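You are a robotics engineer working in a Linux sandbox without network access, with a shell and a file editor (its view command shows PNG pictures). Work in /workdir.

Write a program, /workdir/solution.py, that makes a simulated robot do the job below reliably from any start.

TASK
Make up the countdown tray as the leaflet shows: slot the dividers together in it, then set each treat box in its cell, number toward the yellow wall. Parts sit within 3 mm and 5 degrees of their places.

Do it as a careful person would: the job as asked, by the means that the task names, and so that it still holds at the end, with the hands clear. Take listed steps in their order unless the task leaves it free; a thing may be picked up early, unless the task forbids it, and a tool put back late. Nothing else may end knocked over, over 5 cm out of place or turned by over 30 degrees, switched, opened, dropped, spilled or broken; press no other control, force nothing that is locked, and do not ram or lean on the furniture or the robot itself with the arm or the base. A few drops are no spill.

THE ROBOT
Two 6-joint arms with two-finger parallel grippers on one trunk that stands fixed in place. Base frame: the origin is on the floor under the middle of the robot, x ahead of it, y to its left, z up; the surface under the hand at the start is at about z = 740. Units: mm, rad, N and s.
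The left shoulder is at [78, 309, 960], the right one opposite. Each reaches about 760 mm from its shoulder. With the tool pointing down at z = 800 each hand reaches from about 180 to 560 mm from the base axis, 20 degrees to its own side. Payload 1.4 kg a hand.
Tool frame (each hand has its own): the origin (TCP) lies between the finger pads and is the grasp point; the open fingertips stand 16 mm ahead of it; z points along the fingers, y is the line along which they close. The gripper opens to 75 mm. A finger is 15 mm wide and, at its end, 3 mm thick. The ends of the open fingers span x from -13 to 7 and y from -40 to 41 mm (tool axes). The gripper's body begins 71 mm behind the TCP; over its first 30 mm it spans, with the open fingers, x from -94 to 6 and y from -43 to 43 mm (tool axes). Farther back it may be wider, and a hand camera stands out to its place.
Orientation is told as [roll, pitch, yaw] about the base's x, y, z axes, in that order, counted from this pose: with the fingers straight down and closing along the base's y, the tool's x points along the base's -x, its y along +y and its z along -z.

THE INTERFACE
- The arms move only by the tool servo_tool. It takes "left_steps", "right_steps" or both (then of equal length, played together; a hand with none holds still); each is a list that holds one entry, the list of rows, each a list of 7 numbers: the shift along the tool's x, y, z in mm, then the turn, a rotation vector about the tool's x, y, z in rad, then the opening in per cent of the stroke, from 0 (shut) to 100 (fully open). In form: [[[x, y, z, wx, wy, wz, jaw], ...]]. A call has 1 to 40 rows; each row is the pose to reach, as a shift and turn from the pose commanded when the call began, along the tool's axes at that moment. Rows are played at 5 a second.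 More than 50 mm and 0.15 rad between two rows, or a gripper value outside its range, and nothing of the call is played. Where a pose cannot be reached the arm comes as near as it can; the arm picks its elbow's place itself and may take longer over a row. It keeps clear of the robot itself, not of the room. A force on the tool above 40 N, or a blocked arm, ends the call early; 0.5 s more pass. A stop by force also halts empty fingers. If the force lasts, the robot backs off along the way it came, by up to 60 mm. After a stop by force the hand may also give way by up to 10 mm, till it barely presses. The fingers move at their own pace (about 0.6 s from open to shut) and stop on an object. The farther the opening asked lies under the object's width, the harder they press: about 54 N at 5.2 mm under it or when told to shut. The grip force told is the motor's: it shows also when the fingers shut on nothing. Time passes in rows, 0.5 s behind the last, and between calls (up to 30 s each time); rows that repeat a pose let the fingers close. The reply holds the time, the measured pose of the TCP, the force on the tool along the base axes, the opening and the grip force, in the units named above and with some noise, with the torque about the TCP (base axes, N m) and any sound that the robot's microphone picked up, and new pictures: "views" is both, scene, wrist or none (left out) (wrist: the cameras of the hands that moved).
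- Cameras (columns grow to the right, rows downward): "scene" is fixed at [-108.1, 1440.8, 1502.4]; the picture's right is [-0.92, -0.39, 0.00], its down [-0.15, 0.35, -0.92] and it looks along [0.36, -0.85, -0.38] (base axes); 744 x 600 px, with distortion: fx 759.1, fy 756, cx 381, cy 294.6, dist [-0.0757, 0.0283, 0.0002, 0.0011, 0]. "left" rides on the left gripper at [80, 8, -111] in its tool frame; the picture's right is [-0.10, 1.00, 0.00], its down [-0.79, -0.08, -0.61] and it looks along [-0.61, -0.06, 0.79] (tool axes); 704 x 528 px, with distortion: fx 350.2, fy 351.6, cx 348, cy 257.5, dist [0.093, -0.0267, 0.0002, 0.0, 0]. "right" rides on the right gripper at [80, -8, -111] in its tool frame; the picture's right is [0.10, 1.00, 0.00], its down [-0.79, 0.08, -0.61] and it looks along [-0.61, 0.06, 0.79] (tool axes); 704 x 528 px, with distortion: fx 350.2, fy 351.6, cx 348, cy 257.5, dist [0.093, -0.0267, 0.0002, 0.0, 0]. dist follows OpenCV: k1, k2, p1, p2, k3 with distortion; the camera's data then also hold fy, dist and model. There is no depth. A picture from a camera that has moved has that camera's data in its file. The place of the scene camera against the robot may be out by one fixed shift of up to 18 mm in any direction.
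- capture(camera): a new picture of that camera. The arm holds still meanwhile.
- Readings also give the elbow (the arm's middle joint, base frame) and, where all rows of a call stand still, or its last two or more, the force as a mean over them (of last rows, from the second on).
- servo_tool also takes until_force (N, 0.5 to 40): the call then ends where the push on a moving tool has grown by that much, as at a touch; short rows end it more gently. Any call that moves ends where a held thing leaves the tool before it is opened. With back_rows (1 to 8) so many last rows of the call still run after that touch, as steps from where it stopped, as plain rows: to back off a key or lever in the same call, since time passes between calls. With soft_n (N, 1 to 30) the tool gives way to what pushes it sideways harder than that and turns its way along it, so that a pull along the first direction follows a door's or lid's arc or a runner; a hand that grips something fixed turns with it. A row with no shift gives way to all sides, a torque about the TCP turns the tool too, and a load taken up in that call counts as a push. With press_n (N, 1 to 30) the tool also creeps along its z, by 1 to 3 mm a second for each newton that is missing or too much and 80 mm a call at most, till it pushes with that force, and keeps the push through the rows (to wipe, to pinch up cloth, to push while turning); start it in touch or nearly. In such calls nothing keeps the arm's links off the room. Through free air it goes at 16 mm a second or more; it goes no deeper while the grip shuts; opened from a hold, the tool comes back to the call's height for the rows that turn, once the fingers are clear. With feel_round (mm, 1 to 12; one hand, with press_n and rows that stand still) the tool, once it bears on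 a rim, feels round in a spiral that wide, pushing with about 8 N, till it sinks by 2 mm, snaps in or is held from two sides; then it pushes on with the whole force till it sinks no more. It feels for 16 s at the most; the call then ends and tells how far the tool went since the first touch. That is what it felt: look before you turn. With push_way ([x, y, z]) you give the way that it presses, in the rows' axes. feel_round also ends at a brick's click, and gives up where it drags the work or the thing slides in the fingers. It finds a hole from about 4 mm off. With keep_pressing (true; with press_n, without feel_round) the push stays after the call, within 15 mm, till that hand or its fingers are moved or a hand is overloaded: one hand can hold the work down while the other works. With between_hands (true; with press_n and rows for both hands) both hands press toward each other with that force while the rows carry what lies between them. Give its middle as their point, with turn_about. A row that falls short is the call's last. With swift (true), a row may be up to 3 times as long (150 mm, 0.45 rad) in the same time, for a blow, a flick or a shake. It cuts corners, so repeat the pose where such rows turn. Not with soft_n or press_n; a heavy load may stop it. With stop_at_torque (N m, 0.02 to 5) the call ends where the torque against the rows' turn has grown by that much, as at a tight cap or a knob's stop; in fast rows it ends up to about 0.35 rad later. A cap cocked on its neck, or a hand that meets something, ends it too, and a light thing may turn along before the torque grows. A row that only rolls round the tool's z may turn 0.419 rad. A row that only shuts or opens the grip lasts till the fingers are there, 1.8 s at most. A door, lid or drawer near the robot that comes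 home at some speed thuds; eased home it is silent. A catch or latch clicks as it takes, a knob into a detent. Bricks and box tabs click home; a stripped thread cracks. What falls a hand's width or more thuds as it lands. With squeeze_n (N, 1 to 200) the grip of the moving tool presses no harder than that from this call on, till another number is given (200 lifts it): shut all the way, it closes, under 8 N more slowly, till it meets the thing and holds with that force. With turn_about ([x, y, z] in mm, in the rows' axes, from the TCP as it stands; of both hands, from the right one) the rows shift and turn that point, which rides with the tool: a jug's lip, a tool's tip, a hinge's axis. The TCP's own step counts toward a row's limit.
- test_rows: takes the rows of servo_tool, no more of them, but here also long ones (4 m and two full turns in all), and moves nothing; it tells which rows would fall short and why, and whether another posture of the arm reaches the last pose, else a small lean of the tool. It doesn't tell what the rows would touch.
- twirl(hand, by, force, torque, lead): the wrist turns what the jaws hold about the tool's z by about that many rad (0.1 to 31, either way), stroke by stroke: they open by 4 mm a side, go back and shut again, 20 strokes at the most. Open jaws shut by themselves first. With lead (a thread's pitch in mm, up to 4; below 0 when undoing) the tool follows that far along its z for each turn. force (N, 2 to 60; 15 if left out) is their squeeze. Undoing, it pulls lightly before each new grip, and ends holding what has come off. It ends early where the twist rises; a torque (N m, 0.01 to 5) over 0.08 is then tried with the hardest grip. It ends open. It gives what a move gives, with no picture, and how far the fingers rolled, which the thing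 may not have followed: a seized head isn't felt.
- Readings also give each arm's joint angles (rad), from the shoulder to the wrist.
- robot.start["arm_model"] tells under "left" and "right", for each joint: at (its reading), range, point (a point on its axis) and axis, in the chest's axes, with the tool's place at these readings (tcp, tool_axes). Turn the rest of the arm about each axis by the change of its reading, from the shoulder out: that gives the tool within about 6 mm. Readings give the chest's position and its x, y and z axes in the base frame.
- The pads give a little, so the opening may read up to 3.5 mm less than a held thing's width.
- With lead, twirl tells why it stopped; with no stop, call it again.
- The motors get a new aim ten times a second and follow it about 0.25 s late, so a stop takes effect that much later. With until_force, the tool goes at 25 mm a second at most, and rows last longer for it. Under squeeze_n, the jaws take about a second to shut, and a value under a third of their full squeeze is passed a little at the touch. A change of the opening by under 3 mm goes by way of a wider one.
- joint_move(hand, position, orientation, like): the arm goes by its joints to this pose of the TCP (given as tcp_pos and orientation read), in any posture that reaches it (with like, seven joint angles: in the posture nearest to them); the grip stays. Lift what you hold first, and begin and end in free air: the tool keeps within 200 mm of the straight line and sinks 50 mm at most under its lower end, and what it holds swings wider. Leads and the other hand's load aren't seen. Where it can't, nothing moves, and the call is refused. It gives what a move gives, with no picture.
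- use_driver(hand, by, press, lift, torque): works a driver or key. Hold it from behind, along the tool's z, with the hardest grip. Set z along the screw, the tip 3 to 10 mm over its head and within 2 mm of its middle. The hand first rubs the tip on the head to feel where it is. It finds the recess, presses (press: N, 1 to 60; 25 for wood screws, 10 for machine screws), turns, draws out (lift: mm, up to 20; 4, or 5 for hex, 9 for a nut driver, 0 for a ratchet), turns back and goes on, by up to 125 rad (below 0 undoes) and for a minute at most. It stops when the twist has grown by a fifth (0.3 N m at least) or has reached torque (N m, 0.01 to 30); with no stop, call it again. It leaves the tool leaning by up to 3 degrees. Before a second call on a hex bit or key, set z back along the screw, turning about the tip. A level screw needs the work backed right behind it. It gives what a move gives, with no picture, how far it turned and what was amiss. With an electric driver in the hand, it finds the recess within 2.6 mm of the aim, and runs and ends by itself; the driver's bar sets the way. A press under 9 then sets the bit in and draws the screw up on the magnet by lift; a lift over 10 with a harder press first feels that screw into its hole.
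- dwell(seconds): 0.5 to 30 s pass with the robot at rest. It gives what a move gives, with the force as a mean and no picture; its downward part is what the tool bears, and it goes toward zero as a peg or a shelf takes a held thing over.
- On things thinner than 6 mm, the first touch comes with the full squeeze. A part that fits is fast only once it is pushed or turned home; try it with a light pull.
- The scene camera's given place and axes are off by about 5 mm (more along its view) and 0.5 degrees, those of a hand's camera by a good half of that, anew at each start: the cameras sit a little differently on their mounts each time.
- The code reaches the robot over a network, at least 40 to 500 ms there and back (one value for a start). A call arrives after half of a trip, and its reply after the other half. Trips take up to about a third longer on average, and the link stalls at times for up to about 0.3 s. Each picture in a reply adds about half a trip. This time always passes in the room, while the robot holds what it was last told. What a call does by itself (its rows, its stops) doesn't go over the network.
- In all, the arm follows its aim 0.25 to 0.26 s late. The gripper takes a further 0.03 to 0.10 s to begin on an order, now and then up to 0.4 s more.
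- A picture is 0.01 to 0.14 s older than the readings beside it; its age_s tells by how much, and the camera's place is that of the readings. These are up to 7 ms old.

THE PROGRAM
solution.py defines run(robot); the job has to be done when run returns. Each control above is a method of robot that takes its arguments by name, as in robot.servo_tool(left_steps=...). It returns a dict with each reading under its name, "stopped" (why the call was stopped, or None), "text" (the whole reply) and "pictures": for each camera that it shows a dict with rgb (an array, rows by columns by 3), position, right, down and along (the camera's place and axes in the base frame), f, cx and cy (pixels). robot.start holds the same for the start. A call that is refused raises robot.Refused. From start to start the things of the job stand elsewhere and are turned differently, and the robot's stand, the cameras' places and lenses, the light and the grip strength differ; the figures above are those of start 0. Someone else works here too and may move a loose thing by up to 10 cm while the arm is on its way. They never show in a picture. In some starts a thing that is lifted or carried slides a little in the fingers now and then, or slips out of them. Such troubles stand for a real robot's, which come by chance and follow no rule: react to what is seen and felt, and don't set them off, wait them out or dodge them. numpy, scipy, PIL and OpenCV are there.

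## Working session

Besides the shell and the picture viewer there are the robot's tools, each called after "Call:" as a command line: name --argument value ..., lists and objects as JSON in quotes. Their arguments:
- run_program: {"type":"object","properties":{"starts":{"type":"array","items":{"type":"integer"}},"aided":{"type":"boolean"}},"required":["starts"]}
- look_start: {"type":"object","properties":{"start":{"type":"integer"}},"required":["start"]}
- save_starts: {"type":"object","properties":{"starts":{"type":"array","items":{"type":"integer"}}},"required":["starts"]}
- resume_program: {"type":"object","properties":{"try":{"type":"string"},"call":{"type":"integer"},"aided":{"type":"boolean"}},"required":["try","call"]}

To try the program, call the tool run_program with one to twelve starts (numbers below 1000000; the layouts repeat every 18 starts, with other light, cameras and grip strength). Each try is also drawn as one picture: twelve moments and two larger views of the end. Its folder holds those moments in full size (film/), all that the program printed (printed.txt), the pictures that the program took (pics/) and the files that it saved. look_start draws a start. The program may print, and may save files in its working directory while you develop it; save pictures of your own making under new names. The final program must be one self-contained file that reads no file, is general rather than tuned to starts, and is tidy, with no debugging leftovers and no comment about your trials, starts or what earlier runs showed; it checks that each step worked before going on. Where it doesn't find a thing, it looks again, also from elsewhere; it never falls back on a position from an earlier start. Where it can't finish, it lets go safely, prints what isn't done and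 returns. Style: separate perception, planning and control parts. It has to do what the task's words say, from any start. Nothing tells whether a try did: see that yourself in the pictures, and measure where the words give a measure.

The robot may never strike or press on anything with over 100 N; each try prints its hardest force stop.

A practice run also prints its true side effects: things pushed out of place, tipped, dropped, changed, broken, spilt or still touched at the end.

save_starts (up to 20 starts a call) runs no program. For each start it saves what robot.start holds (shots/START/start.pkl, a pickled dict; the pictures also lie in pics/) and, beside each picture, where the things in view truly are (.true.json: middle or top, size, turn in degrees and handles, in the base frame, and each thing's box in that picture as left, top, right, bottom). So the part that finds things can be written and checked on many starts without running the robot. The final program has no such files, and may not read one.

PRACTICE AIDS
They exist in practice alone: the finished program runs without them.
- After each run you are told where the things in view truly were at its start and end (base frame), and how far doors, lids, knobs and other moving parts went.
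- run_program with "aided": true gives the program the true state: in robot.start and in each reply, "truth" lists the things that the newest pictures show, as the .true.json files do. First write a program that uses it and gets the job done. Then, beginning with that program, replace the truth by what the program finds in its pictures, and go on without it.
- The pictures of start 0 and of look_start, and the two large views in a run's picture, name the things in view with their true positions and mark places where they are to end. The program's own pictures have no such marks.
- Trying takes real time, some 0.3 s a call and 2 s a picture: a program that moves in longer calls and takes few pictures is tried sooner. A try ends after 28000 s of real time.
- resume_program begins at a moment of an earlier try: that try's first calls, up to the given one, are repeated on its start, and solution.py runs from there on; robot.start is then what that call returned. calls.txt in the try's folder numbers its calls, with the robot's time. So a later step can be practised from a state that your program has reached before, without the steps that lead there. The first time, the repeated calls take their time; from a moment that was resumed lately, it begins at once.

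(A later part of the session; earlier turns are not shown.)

```bash
cd /workdir; cat src/p4_things.py
```

```text
# ---- Colours ------------------------------------------------------------------------------

def mat_grey(board):
    """The mat's colour beside the grid lines that a fit of the board has found, if there are enough of them."""
    found = board.matches[np.abs(board.errors) < 0.8]
    lines = found[((found[:, :3] > np.add(MAT[0], 1)) & (found[:, :3] < np.add(MAT[1], (-1, -1, 1)))).all(1)]
    return 1.03 * np.median(board.view.sample(lines[:, 5:7] + 3 * lines[:, 3:5]), axis=0) if len(lines) >= 30 else None


class Palette:
    """How the things' colours look in a picture in which the mat has the colour `grey`."""

    def __init__(self, grey):
        self.grey = grey
        names, shades = [], []
        for name, red, green, darkest, lightest in COLOURS:
            for light in np.exp(np.arange(math.log(darkest), math.log(lightest) + 0.06, 0.12)):
                shade = np.minimum(0.03 * light * np.array([red, green, 100 - red - green]) * grey, 255)
                if name == "white" or shade.min() < 228:
                    names.append(name)
                    shades.append(shade)
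        self.names, self.shades = np.array(names), self.features(np.array(shades))

    def features(self, colours):
        balanced = colours / self.grey + 0.02
        light = balanced.sum(-1, keepdims=True)
        return np.concatenate([100 * balanced / light - 33.3, 8 * np.log(light / 3)], -1).astype(np.float32)

    def _distances(self, colours, shades):
        features = self.features(colours)
        return (features ** 2).sum(-1, keepdims=True) - 2 * features @ shades.T + (shades ** 2).sum(-1)

    def name(self, colours):
        return self.names[self._distances(colours, self.shades).argmin(-1)]

    def distance(self, colours, name):
        return np.sqrt(np.maximum(self._distances(colours, self.shades[self.names == name]).min(-1), 0))

    def fits(self, colours, name):
        """Which colours are that one, or hardly to be told from it."""
        distances = np.sqrt(np.maximum(self._distances(colours, self.shades), 0))
        return distances[..., self.names == name].min(-1) < distances.min(-1) + 1.0


def outline_matches(view, pose, points, ways, reach, colour, weight=0.5):
    """Edges that have this colour on their inner side."""
    across = Profiles(view, pose, points, ways, reach)
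    own = view.palette.fits(across.colours, colour)
    brightness = across.colours @ (0.3, 0.59, 0.11)
    tint = sum(across.slope(across.colours[..., channel] - brightness) ** 2 for channel in (0, 2))
    strength = np.sqrt(across.slope(brightness) ** 2 + 0.3 * tint)
    strength *= np.where(across.at(own, -2) & across.at(own, -3), 0.3, 1.0)
    return across.matches(strength, across.at(own, 2) | across.at(own, 3), 0.025 * view.level, weight)


def crease_matches(view, pose, points, ways, reach, colour, weight=0.5, contrast=0.05):
    """Steps in brightness that have this colour on both sides."""
    across = Profiles(view, pose, points, ways, reach)
    own = view.palette.fits(across.colours, colour)
    return across.matches(np.abs(across.slope(across.light)), across.at(own, 3) & across.at(own, -3), contrast * view.level, weight)


def share_in_colour(view, pose, points, colour):
    """How many of these points of a thing show, and which share of those has the colour."""
    seen = apply(pose, points)
    own = view.palette.fits(view.sample(view.project(seen[view.shows(seen)])), colour)
    return len(own), float(own.mean()) if len(own) else 0.0


def pixels_for(view, pose, covariance, size):
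    """How far off in the picture the edges of a thing of this size may lie."""
    deviations = np.sqrt(np.diag(covariance))
    return 2.5 * view.focal[0] * (deviations[:3].max() + size * deviations[3:].max()) / np.linalg.norm(pose[:3, 3])


# ---- The tray and the dividers -------------------------------------------------------------

def fit_tray(view, tray, covariance, dividers=()):
    """Fit the tray, together with the dividers that sit in it, given as colour and place."""
    def find_edges(pose, reach):
        eye = inverse(pose)[:3, 3]
        points, ways = block_edges(eye, TRAY, 3)
        crisp = (points[:, 0] > TRAY[0][0]) | (points[:, 2] > 0)     # the foot of the yellow wall is blurred
        found = [mat_border_matches(view, pose, points[crisp], ways[crisp], reach)]
        if reach <= 4:
            points, ways = join([block_edges(eye, TRAY, 3, faces_seen=2), far_rims(eye)])
            for colour in ("wood", "yellow"):
                found.append(crease_matches(view, pose, points, ways, reach, colour, 0.3))
            for colour, place in dividers:
                points, ways = block_edges(apply(inverse(place), eye), DIVIDER, 4)
                top = (points[:, 2] == DIVIDER[1][2]) & (np.abs(points[:, 0]) < 75)
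                found.append(outline_matches(view, pose, apply(place, points[top]), ways[top] @ place[:3, :3].T, reach, colour, 0.03))
        return np.vstack(found)

    expected = inverse(view.camera) @ tray
    return Fit(view, expected, covariance, find_edges, reaches_from(max(12, pixels_for(view, expected, covariance, 100))))


def tray_is_gone(view, tray):
    """Whether the bare mat shows where the tray should be."""
    points = [(x, y, z) for x in np.linspace(-76, 76, 9) for y in np.linspace(-76, 76, 9) for z in (6, 26)]
    seen = apply(inverse(view.camera) @ tray, points)
    colours = view.sample(view.project(seen[view.shows(seen)]))
    return len(colours) >= 20 and (view.palette.name(colours) == "grey").mean() > 0.12


def find_tray(view, around):
    """The best fit of the tray within a hand's width of this pose."""
    steps = np.arange(-90, 91, 30)
    rough = [fit_tray(view, shift(x, y) @ around, spread((15, 15, 0.1), (0.05, 0.05, 10))) for x in steps for y in steps]
    places = [flat(view.camera @ fit.pose) for fit in sorted(rough, key=lambda fit: -fit.inliers)[:8]]
    return max((fit_tray(view, place, spread((2, 2, 0.1), (0.05, 0.05, 1))) for place in places), key=lambda fit: fit.inliers)


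def far_rims(eye):
    """Upper edges of those inner walls of the tray that face the eye."""
    (_, _, _), (half, _, top) = LINER
    lines = [(np.zeros((0, 3)), np.zeros((0, 3)))]
    for quarter in range(4):
        wall = turn(z=quarter * 90 * DEG)
        if apply(inverse(wall), eye)[0] < half - 40:
            lines.append(points_along(apply(wall, (half, -half, top)), apply(wall, (half, half, top)), 3, 3))
    return join(lines)


def divider_edges(eye, faces_seen):
    """Points on a divider's outline or creases, clear of its slots, and closer together on its short edges."""
    points, ways = block_edges(eye, DIVIDER, 2.5, faces_seen, 2.0)
    kept = (np.abs(np.abs(points[:, 0]) - CELL_PITCH / 2) > 4) & (ways[:, 1] == 0)
    ends, end_ways = block_edges(eye, DIVIDER, 0.4, faces_seen, 0.9)
    for end in ends:
        if end[2] == 0:
            end += (0, 0, DIVIDER_BEVEL) if eye[2] > abs(eye[0] - end[0]) else (-math.copysign(DIVIDER_BEVEL, end[0]), 0, 0)
    return join([(points[kept], ways[kept]), (ends[end_ways[:, 1] != 0], end_ways[end_ways[:, 1] != 0])])


def fit_divider(view, expected, covariance, colour, start=None):
    """Fit a divider; `expected` is its pose in the camera's frame."""
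    def find_edges(pose, reach):
        eye = inverse(pose)[:3, 3]
        found = [outline_matches(view, pose, *divider_edges(eye, 1), reach, colour)]
        if reach <= 4:
            found.append(crease_matches(view, pose, *divider_edges(eye, 2), reach, colour, 0.3, 0.03))
        return np.vstack(found)

    return Fit(view, expected, covariance, find_edges, reaches_from(pixels_for(view, expected, covariance, 40)), start)


def divider_shows(view, pose, colour):
    """Whether the upper edge of a divider at this pose in the board frame has this colour in the picture."""
    count, share = share_in_colour(view, inverse(view.camera) @ pose, points_along((-76, 0, 25), (76, 0, 25), 4)[0], colour)
    return count >= 12 and share > 0.75


# ---- The treat boxes ---------------------------------------------------------------------------

BOX_SEEN = ((-23.0, -23.0, 1.7), (23.0, 23.0, 42.2))               # the box without its bevelled foot
LID_HALF, LID_SKIRT = 23.4, 33.0
LID = np.array([(x, y, BOX_SEEN[1][2]) for x in np.linspace(-20, 20, 17) for y in np.linspace(-20, 20, 17)])
QUARTERS = [turn(z=quarter * 90 * DEG) for quarter in range(4)]


def behind_knob(eye, points, margin):
    """Which points of a box the knob, grown by a margin, hides from the eye."""
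    rays = eye - points
    to_top = (KNOB_TOP + margin - points[:, 2]) / np.maximum(rays[:, 2], 1e-3)
    to_axis = (KNOB_X, 0) - points[:, :2]
    nearest = np.clip((to_axis * rays[:, :2]).sum(1) / np.maximum((rays[:, :2] ** 2).sum(1), 1e-3), 0, to_top)
    return np.linalg.norm(to_axis - nearest[:, None] * rays[:, :2], axis=1) < KNOB_RADIUS + margin


def box_edges(eye, faces_seen):
    """Points on a box's outline or creases; its lid is a little wider than its body."""
    points, ways = block_edges(eye, BOX_SEEN, 2.5, faces_seen, 2.5)
    points[points[:, 2] > LID_SKIRT, :2] *= LID_HALF / BOX_SEEN[1][0]
    return points, ways


def box_faces(eye):
    """Points on the plain parts of the faces that the eye sees."""
    lid = [(x, y, BOX[1][2]) for x in (-18, -9, 0) for y in (-19, -14, 14, 19)]
    side = np.array([(BOX[1][0], y, z) for y in (-18, -6, 6, 18) for z in (8, 22, 36)])
    return np.vstack([lid] + [apply(way, side) for way in QUARTERS if apply(inverse(way), eye)[0] > BOX[1][0] + 0.15 * eye[2]])


def fit_box(view, expected, covariance, colour, start=None, above=0.0):
    """Fit a box, or what lies above some height of it; `expected` is its pose in the camera's frame."""
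    def find_edges(pose, reach):
        eye = inverse(pose)[:3, 3]
        found = []
        for faces_seen, matcher in ((1, outline_matches), (2, crease_matches))[:1 if reach > 10 else 2]:
            points, ways = box_edges(eye, faces_seen)
            free = ((points[:, 2] < BOX_SEEN[1][2]) | ~behind_knob(eye, points, 1)) & (points[:, 2] > above)
            found.append(matcher(view, pose, points[free], ways[free], reach, colour))
        return np.vstack(found)

    fit = Fit(view, expected, covariance, find_edges, reaches_from(pixels_for(view, expected, covariance, 30)), start)
    eye = inverse(fit.pose)[:3, 3]
    outline, faces = box_edges(eye, 1)[0], box_faces(eye)
    outline = apply(fit.pose, outline[outline[:, 2] > above])
    fit.shown = float(view.shows(outline, 4).mean())
    fit.support = fit.inliers / max(fit.shown * len(outline), 20)
    fit.colour = share_in_colour(view, fit.pose, faces[faces[:, 2] > above], colour)[1]
    return fit


def knob_points(eye):
    """Points on the knob's top and on that side of it which faces the eye."""
    angles = math.atan2(eye[1], eye[0] - KNOB_X) + np.array([-0.7, 0, 0.7])
    side = [(KNOB_X + KNOB_RADIUS * math.cos(angle), KNOB_RADIUS * math.sin(angle), BOX[1][2] + z) for angle in angles for z in (3, 7, 11)]
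    return np.array(side + [(KNOB_X + x, y, KNOB_TOP) for x in (-3, 3) for y in (-3, 3)])


def find_knob(view, pose):
    """Which quarter turn of a fitted box explains its lid best, by what lead, and how wooden the knob then looks."""
    lid = LID[view.shows(apply(pose, LID))]
    if len(lid) < 0.3 * len(LID):
        return QUARTERS[0], 0.0, 0.0
    features = view.palette.features(view.sample(view.project(apply(pose, lid))))
    plain = np.median(features, axis=0)
    marked = np.clip(np.linalg.norm(features - plain, axis=1) / 3 - 1, 0, 1)
    scores, knobs = [], []
    for way in QUARTERS:
        eye, points = inverse(pose @ way)[:3, 3], apply(inverse(way), lid)
        stray = ~behind_knob(eye, points, 2) & ((points[:, 0] > 1) | (np.abs(points[:, 1]) > 8))
        seen = apply(pose @ way, knob_points(eye))
        colours = view.sample(view.project(seen[view.shows(seen)]))
        to_lid, to_wood = np.linalg.norm(view.palette.features(colours) - plain, axis=1), view.palette.distance(colours, "wood")
        knobs.append(np.clip(2 * (to_lid - to_wood) / (to_lid + to_wood + 1), -1, 1).mean() if len(colours) >= 5 else 0.0)
        scores.append(knobs[-1] - marked[stray].sum() / 25)
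    second, best = np.argsort(scores)[2:]
    return QUARTERS[best], scores[best] - scores[second], knobs[best]


def resting(x, y, yaw):
    """Pose of a box that stands at this place, and its covariance: on the mat's edge it leans."""
    pose = shift(x, y) @ turn(z=yaw)
    feet = apply(pose, LID * BOX[1][0] / LID[:, 0].max())[:, :2]
    on_mat = ((feet > np.array(MAT[0][:2]) + 3) & (feet < np.array(MAT[1][:2]) - 3)).all(1)
    near_mat = ((feet > np.array(MAT[0][:2]) - 8) & (feet < np.array(MAT[1][:2]) + 8)).all(1)
    if on_mat.all() or not near_mat.any():
        return shift(z=0 if on_mat.all() else TABLE) @ pose, spread((4, 4, 0.4), (0.4, 0.4, 6))
    return shift(z=TABLE / 2) @ pose, spread((4, 4, 2), (6, 6, 6))


def refit_box(view, pose, colour):
    """Fit a standing box from about this pose in the board frame, and see which way its knob lies."""
    start = inverse(view.camera) @ pose
    for _ in range(2):
        expected, covariance = resting(*pose[:2, 3], heading(pose))
        fit = fit_box(view, inverse(view.camera) @ expected, covariance, colour, start)
        start, pose = fit.pose, view.camera @ fit.pose
    way, fit.knob_lead, fit.knob = find_knob(view, fit.pose)
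    fit.pose, fit.place = fit.pose @ way, pose @ way
    return fit


def box_fit_is_good(fit):
    return fit.shown > 0.45 and fit.support > 0.65 and fit.colour > 0.6 and fit.knob > 0.2


def box_fit_quality(fit):
    """For choosing among sightings of a box: near, whole and with a plain knob is best."""
    return min(fit.support, 1.0) * fit.shown * min(fit.knob_lead + 0.5, 1.0) / np.linalg.norm(fit.pose[:3, 3])


def ground_point(view, pixel, height):
    """Where a pixel's sight line comes down to this height; None if it does not, within reach."""
    ray = view.camera[:3, :3] @ view.rays(pixel)[0]
    length = (height - view.camera[2, 3]) / min(ray[2], -1e-6)
    return view.camera[:3, 3] + length * ray if 0 < length < 900 else None


def labels(view):
    """The name of each pixel's colour, in half the picture's resolution; empty where the hand is."""
    if view.labels is None:
        view.labels = view.palette.name(cv2.resize(view.rgb, None, fx=0.5, fy=0.5, interpolation=cv2.INTER_AREA))
        view.labels[view.hidden[::2, ::2] > 0] = ""
    return view.labels


def colour_spots(view, colour):
    """Places on the table, best first, where a box-sized patch of the colour stands out."""
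    x, y = np.meshgrid(np.arange(-400, 330, 8.0), np.arange(-900, 900, 8.0))
    points = np.c_[x.ravel(), y.ravel(), np.full(x.size, 20.0)]
    seen = apply(inverse(view.camera), points)
    near = view.shows(seen) & (np.linalg.norm(seen, axis=1) < 800) & (seen[:, 2] > 0.5 * np.linalg.norm(seen, axis=1))
    points, pixels, radii = points[near], view.project(seen[near]) / 2, 13 * view.focal[0] / seen[near, 2:]

    def count(mask, size):
        sums = cv2.integral(mask.astype(np.uint8))
        (left, top), (right, bottom) = (np.clip(pixels + way * size * radii, 0, mask.shape[::-1]).astype(int).T for way in (-1, 1))
        return sums[bottom, right] - sums[top, right] - sums[bottom, left] + sums[top, left]

    (own_inner, own_outer), (inner, outer) = ([count(mask, size) for size in (0.8, 1.8)] for mask in (labels(view) == colour, labels(view) != ""))
    filled = own_inner / np.maximum(inner, 1.2 * radii[:, 0] ** 2)
    scores = np.where(filled > 0.45, filled - (own_outer - own_inner) / np.maximum(outer - inner, 1), 0)
    spots = []
    while len(spots) < 3 and len(scores) and scores.max() > 0.25:
        spots.append(points[scores.argmax()])
        scores[np.linalg.norm(points - spots[-1], axis=1) < 55] = 0
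    return spots


def guess_boxes(view, colour, spot):
    """Two differently turned poses near a spot in which a box's outline covers the colour well."""
    border = 300
    own = np.pad((labels(view) == colour) * 2.0 - (labels(view) != ""), border).astype(np.float32)
    guesses = []
    for yaw in np.arange(0, 90, 10) * DEG:
        pose = inverse(view.camera) @ resting(*spot[:2], yaw)[0]
        outline = view.project(apply(pose, corners(*BOX))) / 2 + border
        low, size = outline.min(0).astype(int), np.ptp(outline, axis=0).astype(int) + 2
        shape = cv2.fillConvexPoly(np.zeros(size[::-1], np.float32), cv2.convexHull(np.round(outline - low).astype(np.int32)), 1)
        slack = size.max() // 3
        window = own[max(low[1] - slack, 0):low[1] + size[1] + slack, max(low[0] - slack, 0):low[0] + size[0] + slack]
        if window.shape == tuple(size[::-1] + 2 * slack):
            _, score, _, place = cv2.minMaxLoc(cv2.matchTemplate(window, shape, cv2.TM_CCORR))
            moved = ground_point(view, view.project(apply(pose, (0, 0, 20))) + 2 * (np.array(place) - slack), (view.camera @ pose)[2, 3] + 20)
            guesses += [] if moved is None else [(score, resting(*moved[:2], yaw)[0])]
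    poses = [pose for _, pose in sorted(guesses, key=lambda guess: -guess[0])]
    return poses[:1] + [pose for pose in poses if abs(wrap(4 * (heading(pose) - heading(poses[0])))) > 100 * DEG][:1]


def find_box(view, colour):
    """The best fit of an upright box of this colour anywhere in the picture, or None."""
    fits = [refit_box(view, guess, colour) for spot in colour_spots(view, colour) for guess in guess_boxes(view, colour, spot)]
    return max(filter(box_fit_is_good, fits), key=lambda fit: fit.support, default=None)


# ---- Parts in the fingers, and in the tray ---------------------------------------------------------

PADS = shift(z=6)                                    # where the fingers bear on a part, in the tool frame


def fit_held(view, mount, held, part):
    """Fit a part that had the pose `held` in the tool frame; it may have slid or pivoted in the fingers since."""
    fitter, slack, pivots = ((fit_box, spread((1.5, 0.6, 2), (2, 4, 3)), (0, -8, 8, -16, 16, -24, 24)) if part.shape is BOX else
                             (fit_divider, spread((1.5, 0.05, 2.5), (0.08, 3, 0.08)), (0, -3, 3, -7, 7, -12, 12)))
    to_part = adjoint(inverse(held) @ PADS)
    fits = []
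    for pivot, slide in itertools.product(pivots, (0, 4)):
        start = inverse(mount) @ PADS @ turn(y=pivot * DEG) @ shift(z=slide) @ inverse(PADS) @ held
        fit = fitter(view, inverse(mount) @ held, to_part @ slack @ to_part.T, part.colour, start)
        fit.held = mount @ fit.pose
        change = pose_step(inverse(PADS) @ fit.held @ inverse(held) @ PADS)
        fits.append((fit.inliers - 2 * math.sqrt(change @ np.linalg.solve(slack, change)), fit))
    return max(fits, key=lambda scored: scored[0])[1]


def fit_seated_box(view, seat, colour):
    """Fit the lid of a box that should sit at this pose in the board frame; `place` is where it is."""
    expected = inverse(view.camera) @ seat
    fits = [fit_box(view, expected, spread((1.5, 1.5, 5), (3, 3, 3)), colour, expected @ shift(z=height), above=40) for height in (0, 7)]
    fit = max(fits, key=lambda fit: fit.inliers)
    way, _, fit.knob = find_knob(view, fit.pose)
    fit.place = view.camera @ fit.pose @ way
    return fit


def seated_fit_is_good(fit):
    return fit.shown > 0.5 and fit.support > 0.7 and fit.colour > 0.6 and fit.knob > 0.1


def fit_seated_divider(view, seat, colour):
    """Fit a divider that should sit at this pose in the board frame; `place` is where it is."""
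    expected = inverse(view.camera) @ seat
    starts = [expected @ shift(z=height) @ turn(y=tilt * DEG) for height, tilt in ((0, 0), (5, 0), (11, 0), (5, 3.5), (5, -3.5))]
    fits = [fit_divider(view, expected, spread((0.3, 0.25, 5), (0.5, 3, 0.15)), colour, start) for start in starts]
    fit = max(fits, key=lambda fit: fit.inliers - 0.5 * np.linalg.norm((fit.pose - expected)[:3, 3]))
    fit.place = view.camera @ fit.pose
    return fit
```

```bash
cd /workdir; cat src/p5_plan.py src/p6_control.py
```

```text
# ======================================================================================
# Planning: what stands where, which grasp to take, and which way to go
# ======================================================================================

TRAY_WALL = ((LINER[1][0], TRAY[0][1], 0.0), TRAY[1])
TRAY_BOTTOM = (TRAY[0], (TRAY[1][0], TRAY[1][1], TRAY_FLOOR))
KNOB = ((KNOB_X - KNOB_RADIUS, -KNOB_RADIUS, BOX[1][2]), (KNOB_X + KNOB_RADIUS, KNOB_RADIUS, KNOB_TOP))
FURNITURE = [(np.eye(4), MAT), (np.eye(4), ((-900, -1500, -100), (900, 1500, TABLE))),
             (shift(210, 0, TABLE) @ turn(y=35 * DEG), ((0, -330, 0), (60, 250, 330)))]       # mat, table, leaflet
ROBOT_BODY = [((-200, -460, 700), (175, 460, 900)), ((-200, -380, 700), (125, 380, 1050))]   # in the base frame
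FINGER_REACH = FINGER_SECTIONS[0][0]                 # of the fingertips beyond the TCP
OPENINGS = {DIVIDER: (20.0, 10.0), BOX: (32.0, 24.0)}              # of the fingers: to take a part, and to let it go
DIVIDER_TILT = 5 * DEG
YAWS = np.arange(0, 360, 15) * DEG
PITCHES = np.array([-20, -10, 0, 8, 16, 24, 32, 40, 48, 56, 61]) * DEG
STAGING_X, STAGING_YS = -168.0, (0, 60, -60, 130, -130, 220, -220, 320, -320)    # board x, and y in the base frame


class Part:
    """A divider or a box: its place in the tray's frame, and its pose where it was last seen loose."""

    def __init__(self, colour, shape, place):
        self.colour, self.shape, self.place = colour, shape, place
        self.name = colour + (" treat box" if shape is BOX else " divider")
        self.pose, self.seated = None, False
        self.gripped = self.held = None              # its pose in the tool frame: when it was taken, and as last seen
        self.lost_at = None                          # where to begin a search for it


class Scene:
    """What is known of the things on the table."""

    def __init__(self):
        self.tray = np.eye(4)
        self.base = None                             # the robot's base frame
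        self.dividers = [Part(colour, DIVIDER, place) for colour, place in DIVIDER_STEPS]
        self.boxes = [Part(colour, BOX, place) for colour, place in BOX_STEPS.items()]
        self.failures = []                           # tool poses at which a step went wrong

    def blocks(self, skip=None):
        """All obstacles but one part, as poses and bounds."""
        blocks = FURNITURE + [(self.base, bounds) for bounds in ROBOT_BODY] + [(self.tray, TRAY_BOTTOM)]
        blocks += [(self.tray @ turn(z=quarter * 90 * DEG), TRAY_WALL) for quarter in range(4)]
        for part in self.dividers + self.boxes:
            pose = self.tray @ part.place if part.seated else part.pose
            if part is not skip and pose is not None:
                blocks += [(pose, bounds) for bounds in ((BOX, KNOB) if part.shape is BOX else (DIVIDER,))]
        return blocks

    def in_tray(self, pose, margin=0.0):
        return np.abs((inverse(self.tray) @ pose)[:2, 3]).max() < TRAY[1][0] + margin

    def sits_right(self, part, pose):
        """Whether a part that is seen at this pose is in its place."""
        error = inverse(self.tray @ part.place) @ pose
        if part.shape is DIVIDER:
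            return error[2, 3] + DIVIDER[1][0] * abs(error[2, 0]) < 3.5
        return np.linalg.norm(error[:2, 3]) < 2.8 and error[2, 3] < 3.5 and max(abs(heading(error)), lean(error)) < 4.5 * DEG

    def spare_place(self, part):
        """Where to put back a part: where it was taken, unless that was in the tray."""
        if not self.in_tray(part.pose):
            return part.pose
        if part.shape is BOX:
            return min(staging_spots(self, part), key=lambda spot: abs(spot[1, 3])) @ turn(z=heading(part.pose)) @ shift(-KNOB_X)
        taken = [other.pose[1, 3] for other in self.dividers if other.pose is not None and not other.seated]
        return shift(y=next(y for y in RACK if all(abs(y - other) > 10 for other in taken)))


def hand_balls(hand, gap):
    """Balls, as rows of centre and radius in the tool frame, that stand for the hand and its camera."""
    balls = [(90, 8 * SIDE[hand], -120, 28), (45, 0, -110, 15), (-44, 0, -166, 80)]
    balls += [(x, y, -75, 14) for x in (-85, -55, -25, 0) for y in (-50, -25, 0, 25, 50)]
    levels, fars, thicknesses = np.array(FINGER_SECTIONS[::-1]).T
    for z in (FINGER_REACH, 8, 3, -3, -10, -18, -28, -40, -54):
        far, thickness = np.interp(z, levels, fars), np.interp(z, levels, thicknesses)
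        balls += [(x, way * (gap / 2 + thickness), z, 0) for way in (-1, 1) for x in (far, (far + FINGER_FACE) / 2, FINGER_FACE)]
    return np.array(balls, float)


def part_balls(shape, held):
    """Points on the lower edges of a held part, as balls in the tool frame."""
    feet = corners(shape[0], (*shape[1][:2], 0))[[0, 2, 6, 4, 0]]
    points = np.vstack([feet] + [points_along(a, b, 10)[0] for a, b in zip(feet, feet[1:])])
    return np.c_[apply(held, points), np.zeros(len(points))]


def clearance(poses, balls, blocks):
    """For each tool pose, the least distance between the balls and the blocks."""
    poses = np.array(poses)
    centres = np.einsum("nij,mj->nmi", poses[:, :3, :3], balls[:, :3]) + poses[:, None, :3, 3]
    least = np.full(len(poses), np.inf)
    for pose, (low, high) in blocks:
        local = apply(inverse(pose), centres)
        outside = np.maximum(np.maximum(low - local, local - high), 0)
        least = np.minimum(least, (np.sqrt((outside ** 2).sum(-1)) - balls[:, 3]).min(1))
    return least


def posture_cost(model, pose):
    joints = model.joints_for(pose, rounds=0)
    margin = joint_margin(joints)
    return 0.12 / margin + 0.15 * joints[5] ** 2 + 0.5 * (joints[4] - math.pi / 2) ** 2 if margin > 0.05 else math.inf


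def backed_off(pose):
    """Where the hand waits before it takes a part at this tool pose, and after it has let go."""
    return shift(z=15) @ pose @ shift(z=-40)


def working_costs(scene, part, model, poses, gap, lift):
    """How awkward it is to work on a part at each of these tool poses, and at the same poses moved by `lift`."""
    costs = np.array([posture_cost(model, pose) for pose in poses])
    usable = np.flatnonzero(np.isfinite(costs))
    if len(usable):
        poses, balls, blocks = np.array(poses)[usable], hand_balls(model.hand, gap), scene.blocks(part)
        room = np.minimum(clearance(poses, balls, blocks), clearance(backed_off(poses), balls, blocks))
        costs[usable] += np.where(room > 2, 4 / np.maximum(room, 1) ** 1.3, np.inf)
        costs[usable] += [0.3 * posture_cost(model, lift @ pose) for pose in poses]
        for failure in scene.failures:
            near = np.linalg.norm((poses - failure)[:, :3, 3], axis=1) < 90
            costs[usable] += near * np.exp(-((poses - failure)[:, :3, :3] ** 2).sum((1, 2)) / 0.15)
    return costs


class Move:
    """One transfer of a part. The grasp is the tool's pose in the part's frame; `goal` is None for its place in the tray."""

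    def __init__(self, cost, hand, grasp, goal=None, flip=0.0):
        self.cost, self.hand, self.grasp, self.goal, self.flip = cost, hand, grasp, goal, flip


def divider_grasp(offset, pitch):
    return hand_pose((offset, 0, 11 + 8 * math.sin(abs(pitch))), 0, pitch) @ shift(z=-FINGER_REACH)


def tilted_divider(inward, sideways, height, tilt, swing=0.0):
    """A divider's pose in the frame of its seat, told by its near lower corner and turned about that."""
    return shift(DIVIDER[0][0] + inward, sideways, height) @ turn(z=swing) @ turn(y=-tilt) @ shift(DIVIDER[1][0])


def plan_divider(scene, models, part):
    """The easiest way to take a divider from the rack to its grooves, or None."""
    choices = list(itertools.product((-42, -15, -10, -5, 0, 5), np.arange(-10, 46, 2.5) * DEG))
    grasps = [divider_grasp(*choice) for choice in choices]
    own = np.array([(pitch / (30 * DEG)) ** 2 + ((offset + 3) / 25) ** 2 for offset, pitch in choices])
    moves = []
    for hand, model in models.items():
        picks = working_costs(scene, part, model, [part.pose @ grasp for grasp in grasps], OPENINGS[DIVIDER][0], shift(z=30))
        for flip in (0.0, math.pi):
            slot = scene.tray @ part.place @ turn(z=flip)
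            hover = slot @ tilted_divider(0, 0, RIM + 10, DIVIDER_TILT) @ inverse(slot)
            costs = own + 0.5 * picks + working_costs(scene, part, model, [slot @ grasp for grasp in grasps], OPENINGS[DIVIDER][1], hover)
            moves.append(Move(costs.min(), hand, grasps[costs.argmin()], flip=flip))
    return cheapest(moves)


def knob_grasp(yaw, pitch):
    """The fingertips' lowest corner comes to lie close by the knob's axis, just over the lid."""
    corner = 0.85 * FINGER_FACE * np.clip(pitch / (30 * DEG), -1, 1)
    height = BOX[1][2] + 2.7 + (FINGER_FACE - abs(corner)) * math.sin(abs(pitch))
    return hand_pose((KNOB_X, 0, height), yaw, pitch) @ shift(-corner, 0, -FINGER_REACH)


def plan_box(scene, models, part, detour_cost):
    """The easiest way to take a box to its cell, or to a free spot for a new grasp; None if there is none."""
    grasps = [[knob_grasp(yaw, pitch) for pitch in PITCHES] for yaw in YAWS]

    def table(pose, gap=OPENINGS[BOX][0], lift=20):
        poses = [pose @ grasp for row in grasps for grasp in row]
        return {hand: working_costs(scene, part, model, poses, gap, shift(z=lift)).reshape(len(YAWS), -1) for hand, model in models.items()}

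    def best(costs, hand, goal=None, extra=0.0):
        yaw, pitch = np.unravel_index(costs.argmin(), costs.shape)
        return Move(costs.min() + extra, hand, grasps[yaw][pitch], goal)

    tipping = (PITCHES / (35 * DEG)) ** 2
    picks = {hand: 0.5 * costs + 0.3 * tipping for hand, costs in table(part.pose).items()}
    places = {hand: costs + tipping for hand, costs in table(scene.tray @ part.place, OPENINGS[BOX][1], 65).items()}
    moves = [best(picks[hand] + places[hand], hand) for hand in models]
    if min(move.cost for move in moves) > min(costs.min() for costs in places.values()) + detour_cost:
        for spot in staging_spots(scene, part):
            stays = table(spot @ shift(-KNOB_X))
            for steps, yaw in enumerate(YAWS):
                turned = {hand: 0.4 * np.roll(costs, -steps, axis=0) for hand, costs in stays.items()}
                onward = min((turned[hand] + places[hand]).min() for hand in models) + detour_cost
                moves += [best(picks[hand] + turned[hand], hand, spot @ turn(z=yaw) @ shift(-KNOB_X), onward) for hand in models]
    return cheapest(moves)


def staging_spots(scene, part):
    """Free places on the table, in front of the mat, for the knob of a box."""
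    spots = [shift(STAGING_X, apply(scene.base, (STAGING_X - scene.base[0, 3], y, 0))[1], TABLE) for y in STAGING_YS]
    raised = [block for block in scene.blocks(part) if block[1][1][2] > 0]
    return [spot for spot, room in zip(spots, clearance(spots, np.array([[0, 0, 25, 43.0]]), raised)) if room > 12]


def plan_lookouts(scene, models, point, distance):
    """Hands and tool poses, easiest first and from differing sides, whose cameras see a point beside the fingers."""
    lookouts = []
    for hand, model in models.items():
        sight = apply(model.mount, distance * unit(np.array([0, -0.3, 1.0])))
        for yaw in YAWS[::3]:
            poses = [hand_pose(point, yaw, pitch) @ shift(*-sight) for pitch in PITCHES[1:]]
            costs = np.array([posture_cost(model, pose) for pose in poses]) + (PITCHES[1:] / (30 * DEG)) ** 2
            costs[clearance(poses, hand_balls(hand, 75), scene.blocks()) < 30] = math.inf
            lookouts.append((costs.min(), hand, poses[costs.argmin()]))
    return [(hand, pose) for cost, hand, pose in sorted(lookouts, key=lambda lookout: lookout[0]) if math.isfinite(cost)]


def plan_side_view(scene, model, pose, seat):
    """A tool pose, beside and above this one, from which the camera sees the face of a divider."""
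    poses = [shift(*(way * seat[:3, 1] + (0, 0, up))) @ pose for way in (-75, 75) for up in (30, 55)]
    room = clearance(poses, hand_balls(model.hand, 20), scene.blocks())
    return poses[np.argmin([min(posture_cost(model, pose), 100) for pose in poses] + 200.0 * (room < 12))]


def cheapest(moves):
    return min((move for move in moves if math.isfinite(move.cost)), key=lambda move: move.cost, default=None)


def sweep(model, start, end, bow):
    """Tool poses from one to another: on a straight line, or with `bow` 1 on an arc about the shoulder."""
    root = model.root[:3, 3] * (1, 1, 0)

    def polar(pose):
        x, y, z = pose[:3, 3] - root
        return np.array([math.hypot(x, y), math.atan2(y, x), z, wrap(math.atan2(-pose[0, 1], pose[1, 1]) - math.atan2(y, x))])

    first, last = polar(start), polar(end)
    tips = [rotation((0, 0, -ends[1] - ends[3])) @ pose[:3, :3] for ends, pose in ((first, start), (last, end))]
    tipping = rotation_vector(tips[0].T @ tips[1])
    angle = math.hypot(last[1] + last[3] - first[1] - first[3], np.linalg.norm(tipping))
    poses = []
    for share in np.linspace(0, 1, 2 + int(max(np.linalg.norm((end - start)[:3, 3]) / 38, angle / 0.115))):
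        radius, azimuth, z, yaw = first + share * (last - first)
        arc = root + (radius * math.cos(azimuth), radius * math.sin(azimuth), z)
        position = bow * arc + (1 - bow) * (start + share * (end - start))[:3, 3]
        poses.append(frame(rotation((0, 0, azimuth + yaw)) @ tips[0] @ rotation(share * tipping), position))
    return poses


def plan_route(model, start, goal, balls, blocks):
    """Joint readings for the lowest clear way: straight up, across, and straight down. None if there is no way."""
    routes, lowest = [], min(start[2, 3], goal[2, 3])
    if np.linalg.norm((goal - start)[:2, 3]) > 150:                  # high enough for a box that was moved meanwhile
        lowest = max(lowest, KNOB_TOP + 10 - (balls[:, :3] @ start[2, :3] - balls[:, 3]).min())
    for height, bow in itertools.product(lowest + np.arange(0, 181, 12), (0, 1)):
        poses = sweep(model, *(shift(z=max(0, height - pose[2, 3])) @ pose for pose in (start, goal)), bow)
        path = np.array([within_range(model.joints_for(pose, rounds=1)) for pose in poses])
        room = clearance([model.tool(joints) for joints in path], balls, blocks).min()
        if np.abs(np.diff(path, axis=0)).max() < 0.6:
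            routes.append((room, [path[0], *path, path[-1], model.joints_for(goal)]))
            if room > 14:
                break
    room, path = max(routes, key=lambda route: route[0], default=(0, None))
    return path if room > 4 else None


# ======================================================================================
# Control: moving one arm and looking through its camera
# ======================================================================================

OPEN = 75.0
DITHER = (0.016, -0.014, 0.012, -0.010, 0.008, -0.006, 0.004, -0.002)      # a fading shake that undoes the joints' friction
DITHER_SHARES = np.array([0.8, 1.0, -1.0, 1.0, 0.6, 0.6])
GLIDE_DITHER = 0.012


class Setback(Exception):
    """A step did not work out; it may be tried again."""


class Arm:
    """One arm: plays paths, keeps its model up to date and takes pictures."""

    def __init__(self, robot, hand):
        self.robot, self.hand, self.opening = robot, hand, OPEN
        self.cast = np.full(3, 1 / 3)                # the camera's colour cast
        self.droop = np.zeros(6)                     # how far the joints come to rest short of their command
        self._read(robot.start)
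        self.command = self.joints
        mount = np.array([[-0.097 * SIDE[hand], -0.787, -0.609], [0.995, -0.077 * SIDE[hand], -0.06 * SIDE[hand]], [0, -0.612, 0.791]])
        left, _, right = np.linalg.svd(mount)
        self.model = ArmModel(hand, frame(left @ right, (80, 8 * SIDE[hand], -111.5)))
        self.mount_covariance = adjoint(self.model.mount) @ spread((3, 3, 4), 0.3) @ adjoint(self.model.mount).T

    def _read(self, reply):
        roll, pitch, yaw = reply[self.hand + "_orientation"]
        pose = shift(*reply[self.hand + "_tcp_pos"]) @ turn(z=yaw) @ turn(y=pitch) @ turn(x=roll) @ frame(DOWN)
        self.joints = backward(self.hand, inverse(arm_root(self.hand)) @ pose)
        self.gap = reply[self.hand + "_finger_gap"]

    def _arrive(self, reply, centred=False):
        before = self.joints
        self._read(reply)
        self.model.moved(before, self.joints, centred)

    @property
    def pose(self):
        """Where the tool truly is."""
        return self.model.tool(self.joints)

    def anchor(self):
        """Command the present pose outright, so that later rows count from a known pose."""
        self.command = within_range(self.joints)
        pose = arm_root(self.hand) @ forward(self.hand, self.command)
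        axes = pose[:3, :3] @ DOWN
        orientation = [math.atan2(axes[2, 1], axes[2, 2]), -math.asin(axes[2, 0]), math.atan2(axes[1, 0], axes[0, 0])]
        try:
            self._arrive(self.robot.joint_move(hand=self.hand, position=pose[:3, 3].tolist(), orientation=orientation,
                                               like=np.insert(self.command, 2, 0.0).tolist()))
        except self.robot.Refused as refusal:
            print("The", self.hand, "arm refused to hold its pose:", refusal)

    def play(self, path, centred=False):
        """Play a path of joint commands, one to a row."""
        path = [within_range(joints) for joints in path]
        while path:
            part, path = path[:40], path[40:]
            back = inverse(forward(self.hand, self.command))
            rows = [[*pose_step(back @ forward(self.hand, joints)).tolist(), 100 * self.opening / OPEN] for joints in part]
            try:
                reply = self.robot.servo_tool(**{self.hand + "_steps": [rows]})
            except self.robot.Refused as refusal:
                raise Setback(f"a move was refused: {refusal}") from None
            self._arrive(reply, centred)
            self.command = part[-1]
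            if reply["stopped"] or "out of reach" in reply["text"] or np.abs(self.joints - self.command).max() > 0.15:
                self.anchor()
                raise Setback(f"the {self.hand} arm stopped short: {reply['stopped'] or 'pose not reached'}")

    def rows_through(self, waypoints, speed):
        """Joint commands that lead through these joint readings at no more than this speed."""
        path = [self.command]
        for joints in waypoints:
            start, way = path[-1], within_range(joints + self.droop) - path[-1]
            fine = [forward(self.hand, start + way * share) for share in np.linspace(0, 1, 5)]
            steps = np.array([pose_step(inverse(a) @ b) for a, b in zip(fine, fine[1:])])
            count = math.ceil(4 * max(np.linalg.norm(steps[:, :3], axis=1).max() / (speed / 5),
                                      np.linalg.norm(steps[:, 3:], axis=1).max() / 0.135, 0.01))
            path += [start + way * (row + 1) / count for row in range(count)]
        return path[1:]

    def follow(self, waypoints, speed=220.0, exact=False):
        """Move through joint readings. An exact move ends with a dither and learns the droop."""
        path = self.rows_through(waypoints, speed)
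        self.play(path + [path[-1] + swing * DITHER_SHARES for swing in DITHER + (0,) if exact], exact)
        if exact:
            self.droop = np.clip(self.droop + 0.2 * (within_range(waypoints[-1]) - self.joints), -0.025, 0.025)

    def go(self, *poses, speed=220.0, exact=False):
        self.follow([self.model.joints_for(pose) for pose in poses], speed, exact)

    def miss(self, pose, points):
        """How far these points of the tool frame lie from where the pose would put them; height counts less."""
        return float(np.linalg.norm((apply(self.pose, points) - apply(pose, points)) * (1, 1, 0.3), axis=1).max())

    def settle(self, pose, points, tolerance):
        """Bring these points of the tool frame close to where the pose puts them."""
        for _ in range(3):
            self.go(pose, speed=80, exact=True)
            dbg("      settle %.2f" % self.miss(pose, points), (self.pose - pose)[:3, 3], self.droop * 1000)  # DEV
            if self.miss(pose, points) < tolerance:
                break

    def glide(self, *poses, speed=12.0):
        """Move slowly through these poses, with a dither all the way: the tool keeps to its line and presses softly."""
        path = self.rows_through([self.model.joints_for(pose) for pose in poses], speed)
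        swings = [GLIDE_DITHER * (-1) ** (len(path) - row) for row in range(len(path))] + [*DITHER[2:], 0]
        self.play([path[min(row, len(path) - 1)] + swing * DITHER_SHARES for row, swing in enumerate(swings)], True)

    def approach(self, pose, speed, tolerance=1.2):
        """Glide to a pose, and make up for what the tool falls short of it."""
        aim = pose
        for _ in range(3):
            self.glide(aim, speed=speed)
            error = (self.pose - pose)[:3, 3]
            dbg("      approach", error)  # DEV
            if np.linalg.norm(error) < tolerance:
                break
            aim = shift(*np.clip(-0.6 * error, -3, 3)) @ aim

    def grip(self, opening):
        self.opening = opening
        self.play([self.command])

    def capture(self):
        return View(self.robot.capture(camera=self.hand)["pictures"][self.hand])

    def learn_mount(self, view):
        """Find the camera's place on the hand from the open fingers in a picture."""
        fit = fit_fingers(view, self.hand, self.gap, self.model.mount, self.mount_covariance + spread(0.3, 0.02))
        if fit.inliers >= 35:
            self.model.mount, self.mount_covariance = inverse(fit.pose), fit.covariance
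        return fit.inliers >= 35

    def learn_board(self, view):
        """Look for the board in a picture and place the arm by it. False if it does not show."""
        camera = self.pose @ self.model.mount
        fit = find_board(view, camera)
        if fit is not None:
            self.model.root = inverse(flat(camera @ fit.pose)) @ self.model.root
            self._observe(fit)
        return fit is not None

    def _observe(self, fit):
        covariance = np.linalg.inv(fit.information + np.linalg.inv(spread(100, 30)))
        self.model.observe(self.joints, inverse(fit.pose), adjoint(fit.pose) @ covariance @ adjoint(fit.pose).T)

    def locate(self, view, tray):
        """Find the camera's pose and the colours for a picture taken at the present joints."""
        view.hidden = hand_mask(view, self.hand, self.gap, self.model.mount, 3)
        fit = fit_board(view, *self.model.camera(self.joints), tray)
        view.on_board = board_fit_is_good(fit)
        if view.on_board:
            self._observe(fit)
        view.camera = self.pose @ self.model.mount
        grey = mat_grey(fit) if view.on_board else None
        self.cast = self.cast if grey is None else grey / grey.sum()
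        view.palette = Palette(0.97 * view.level * self.cast if grey is None else grey)
        view.fit = fit  # DEV
        return view
```

```bash
cd /workdir; cat src/p7_work.py
```

```text
# ---- Both arms at the table ---------------------------------------------------------------------------

def far_lookout(azimuth):
    return np.array([azimuth, 0.3, 1.25, 1.33, math.pi / 2, 0])


def near_lookout(azimuth):
    return np.array([azimuth, -0.15, 1.75, 1.48, math.pi / 2, 0])


PARK = near_lookout(-0.7)
TRAY_LOOKOUTS = [far_lookout(0.35), far_lookout(0.55), near_lookout(0.5), far_lookout(0.1)]
SEARCH_LOOKOUTS = [far_lookout(0.7), far_lookout(0.15), far_lookout(-0.25), far_lookout(-0.75),
                   near_lookout(-1.0), near_lookout(-0.3), near_lookout(0.3), near_lookout(0.85)]
GAPS = {DIVIDER: (0.8, 4.5), BOX: (9.0, 17.0)}       # what the fingers read when they hold a part
SIDE_TRIALS = (0.0, 0.0, 0.7, -0.7, 1.3, -1.3)


class Worker:
    """Looks, gets about, takes and lets go, with one arm at a time while the other is parked."""

    def __init__(self, robot):
        self.robot, self.scene = robot, Scene()
        self.arms = {hand: Arm(robot, hand) for hand in ("right", "left")}
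        self.models = {hand: arm.model for hand, arm in self.arms.items()}
        self.arm = None                              # the arm at work
        self.load = None                             # the part in its fingers

    def look(self):
        """Take a picture, and follow the tray in it."""
        view = self.arm.locate(self.arm.capture(), self.scene.tray)
        seated = [(part.colour, part.place) for part in self.scene.dividers if part.seated]
        fit = fit_tray(view, self.scene.tray, spread((1, 1, 0.1), (0.05, 0.05, 0.5)), seated)
        if view.on_board and fit.inliers >= 60:
            self.scene.tray = flat(view.camera @ fit.pose)
        view.tray_edges = fit.inliers
        dbg("   look", view.on_board, view.fit.inliers, "tray", fit.inliers, len(fit.errors), self.scene.tray[:2, 3], "%.2f" % (heading(self.scene.tray) / DEG))  # DEV
        return view

    def get_bearings(self):
        """Learn the arm's camera and its place against the board."""
        arm = self.arm
        arm.anchor()
        arm.learn_mount(View(self.robot.start["pictures"][arm.hand]))
        for lookout in TRAY_LOOKOUTS:
            arm.follow([lookout])
            view = arm.capture()
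            arm.learn_mount(view)
            if arm.learn_board(view):
                self.scene.base = arm.model.root @ step_pose(arm.model.state[ArmModel.ROOT]) @ inverse(arm_root(arm.hand))
                return arm.locate(view, self.scene.tray)
        raise Setback(f"the {arm.hand} camera does not find the mat and the tray")

    def survey(self):
        """Look over the whole table with both hands and note where the parts are."""
        views = []
        for self.arm in self.arms.values():
            views.append(self.get_bearings())
            for lookout in (far_lookout(-0.4), near_lookout(0.1), PARK):
                self.arm.follow([lookout])
                views.append(self.look())
        self.arm = None
        self.note_rack(views)
        for part in self.scene.boxes:
            fit = max(filter(None, (find_box(view, part.colour) for view in views)), key=box_fit_quality, default=None)
            part.pose = None if fit is None else fit.place
            dbg(part.name, fit and (part.pose[:3, 3], round(heading(part.pose) / DEG - 90), round(lean(part.pose) / DEG), "%.2f" % fit.knob_lead))  # DEV

    def note_rack(self, views):
        """Give each divider that is not placed yet the first free place of the rack that shows its colour."""
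        loose = [part for part in self.scene.dividers if not part.seated]
        for part, y in itertools.product(loose, RACK):
            free = all(other.pose is None or abs(y - other.pose[1, 3]) > 10 for other in loose)
            if part.pose is None and free and any(divider_shows(view, shift(y=y), part.colour) for view in views):
                part.pose = shift(y=y)

    def search_views(self, around):
        """Pictures in which to seek a thing: first of the place where it was, then of the whole table."""
        for hand, pose in [] if around is None else plan_lookouts(self.scene, self.models, around, 260)[:3]:
            self.use(hand)
            self.travel(pose)
            yield self.look()
        for hand in sorted(self.arms, key=lambda hand: self.arms[hand] is not self.arm):
            self.use(hand)
            for lookout in SEARCH_LOOKOUTS:
                self.travel(self.arm.model.tool(lookout))
                yield self.look()

    def seek_tray(self):
        say("SEEK TRAY")  # DEV
        for lookout in TRAY_LOOKOUTS:
            self.travel(self.arm.model.tool(lookout))
            view = self.look()
            fit = find_tray(view, self.scene.tray)
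            if view.on_board and fit.inliers >= 120:
                self.scene.tray = flat(view.camera @ fit.pose)
                return

    def use(self, hand):
        """Set this arm to work, and park the other."""
        if self.arm is not self.arms[hand]:
            self.park()
        self.arm = self.arms[hand]
        return self.arm

    def park(self):
        if self.arm is not None:
            self.travel(self.arm.model.tool(PARK))
            self.arm = None

    def travel(self, goal, exact=False):
        """Go to a tool pose on a way that is clear for the hand and its load."""
        arm, load = self.arm, self.load
        balls = hand_balls(arm.hand, max(arm.gap, arm.opening))
        if load is not None:
            balls = np.vstack([balls, part_balls(load.shape, load.held)])
        route = plan_route(arm.model, arm.pose, goal, balls, self.scene.blocks(load))
        if route is None:
            raise Setback("there is no clear way")
        arm.follow(route, exact=exact)

    def reaches(self, pose):
        """Whether the arm can bring its load, as it lies in the fingers, into this pose."""
        return joint_margin(self.arm.model.joints_for(pose @ inverse(self.load.held))) > 0

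    def hover(self, place):
        """Hold the load at a place over the tray, and see anew where the tray is and how the load is held."""
        part = self.load
        for _ in range(3):
            goal = self.scene.tray @ place @ inverse(part.held)
            if np.linalg.norm((goal - self.arm.pose)[:3, 3]) > 15:
                self.travel(goal, exact=True)
            view = self.look()
            fit = fit_held(view, self.arm.model.mount, part.gripped, part)
            part.held = fit.held
            dbg("   held", fit.inliers, len(fit.errors), pose_step(inverse(PADS) @ fit.held @ inverse(part.gripped) @ PADS) * [1, 1, 1, 57, 57, 57])  # DEV
            if np.abs(pose_step(inverse(PADS) @ fit.held @ inverse(part.gripped) @ PADS) * [1, 1, 1, 30, 30, 30]).max() > 3: say("SHIFTED", pose_step(inverse(PADS) @ fit.held @ inverse(part.gripped) @ PADS) * [1, 1, 1, 57, 57, 57])  # DEV
            if view.tray_edges >= 15 and not tray_is_gone(view, self.scene.tray):
                return
            self.seek_tray()
        raise Setback("the tray does not show")

    def holds(self, part):
        return self.arm.opening == 0 and GAPS[part.shape][0] < self.arm.gap < GAPS[part.shape][1]

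    def close_on(self, part, held):
        """Shut the fingers on a part that has the pose `held` in the tool frame."""
        self.arm.grip(0)
        dbg("   gap", self.arm.gap)  # DEV
        if not self.holds(part):
            raise Setback("the fingers did not close on it")
        self.load, part.held, part.gripped = part, held, held

    def feet(self, pose):
        """The lower corners of the load, in the frame of this pose."""
        low, high = self.load.shape
        return apply(inverse(pose) @ self.arm.pose @ self.load.held, corners(low, (*high[:2], 0)))

    def lift(self, height):
        """Raise the load gently until its lowest corner is this high over the mat."""
        self.arm.glide(shift(z=max(0, height - self.feet(np.eye(4))[:, 2].min())) @ self.arm.pose, speed=28)

    def let_go(self, opening):
        self.load = None
        self.arm.grip(opening)
        self.arm.go(shift(z=30) @ self.arm.pose if opening < 15 else backed_off(self.arm.pose), speed=80)

    def set_down(self, pose):
        """Stand the load on the table or in the rack."""
        part, arm = self.load, self.arm
        if not self.reaches(pose):
            part.held = part.gripped
        self.travel(shift(z=16) @ pose @ inverse(part.held), exact=part.shape is DIVIDER)
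        for sideways in SIDE_TRIALS:
            self.look()
            arm.glide(pose @ shift(0, sideways, 14) @ inverse(part.held), pose @ shift(0, sideways, -2.5) @ inverse(part.held), speed=20)
            dbg("   set down", self.feet(pose)[:, 2])  # DEV
            if part.shape is BOX or self.feet(pose)[:, 2].mean() < 3 or sideways == SIDE_TRIALS[-1]:
                break
            self.lift(pose[2, 3] + 16)
        part.pose = pose
        self.let_go(OPENINGS[part.shape][0 if part.shape is BOX else 1])

    def free_hand(self):
        """After a setback: put back what the hand still holds, or note where it was lost, and draw back."""
        part, arm = self.load, self.arm
        if arm is None:
            return
        if part is not None:
            arm.grip(0)
        if part is not None and self.holds(part):
            if self.scene.in_tray(arm.pose @ part.held, 60):
                self.lift(TRAY[1][2] + 8)
            self.set_down(self.scene.spare_place(part))
        elif arm.opening == 0:
            if part is not None:
                part.pose, part.lost_at = None, (arm.pose @ part.held)[:3, 3] * (1, 1, 0)
            self.let_go(OPENINGS[BOX][1])
```

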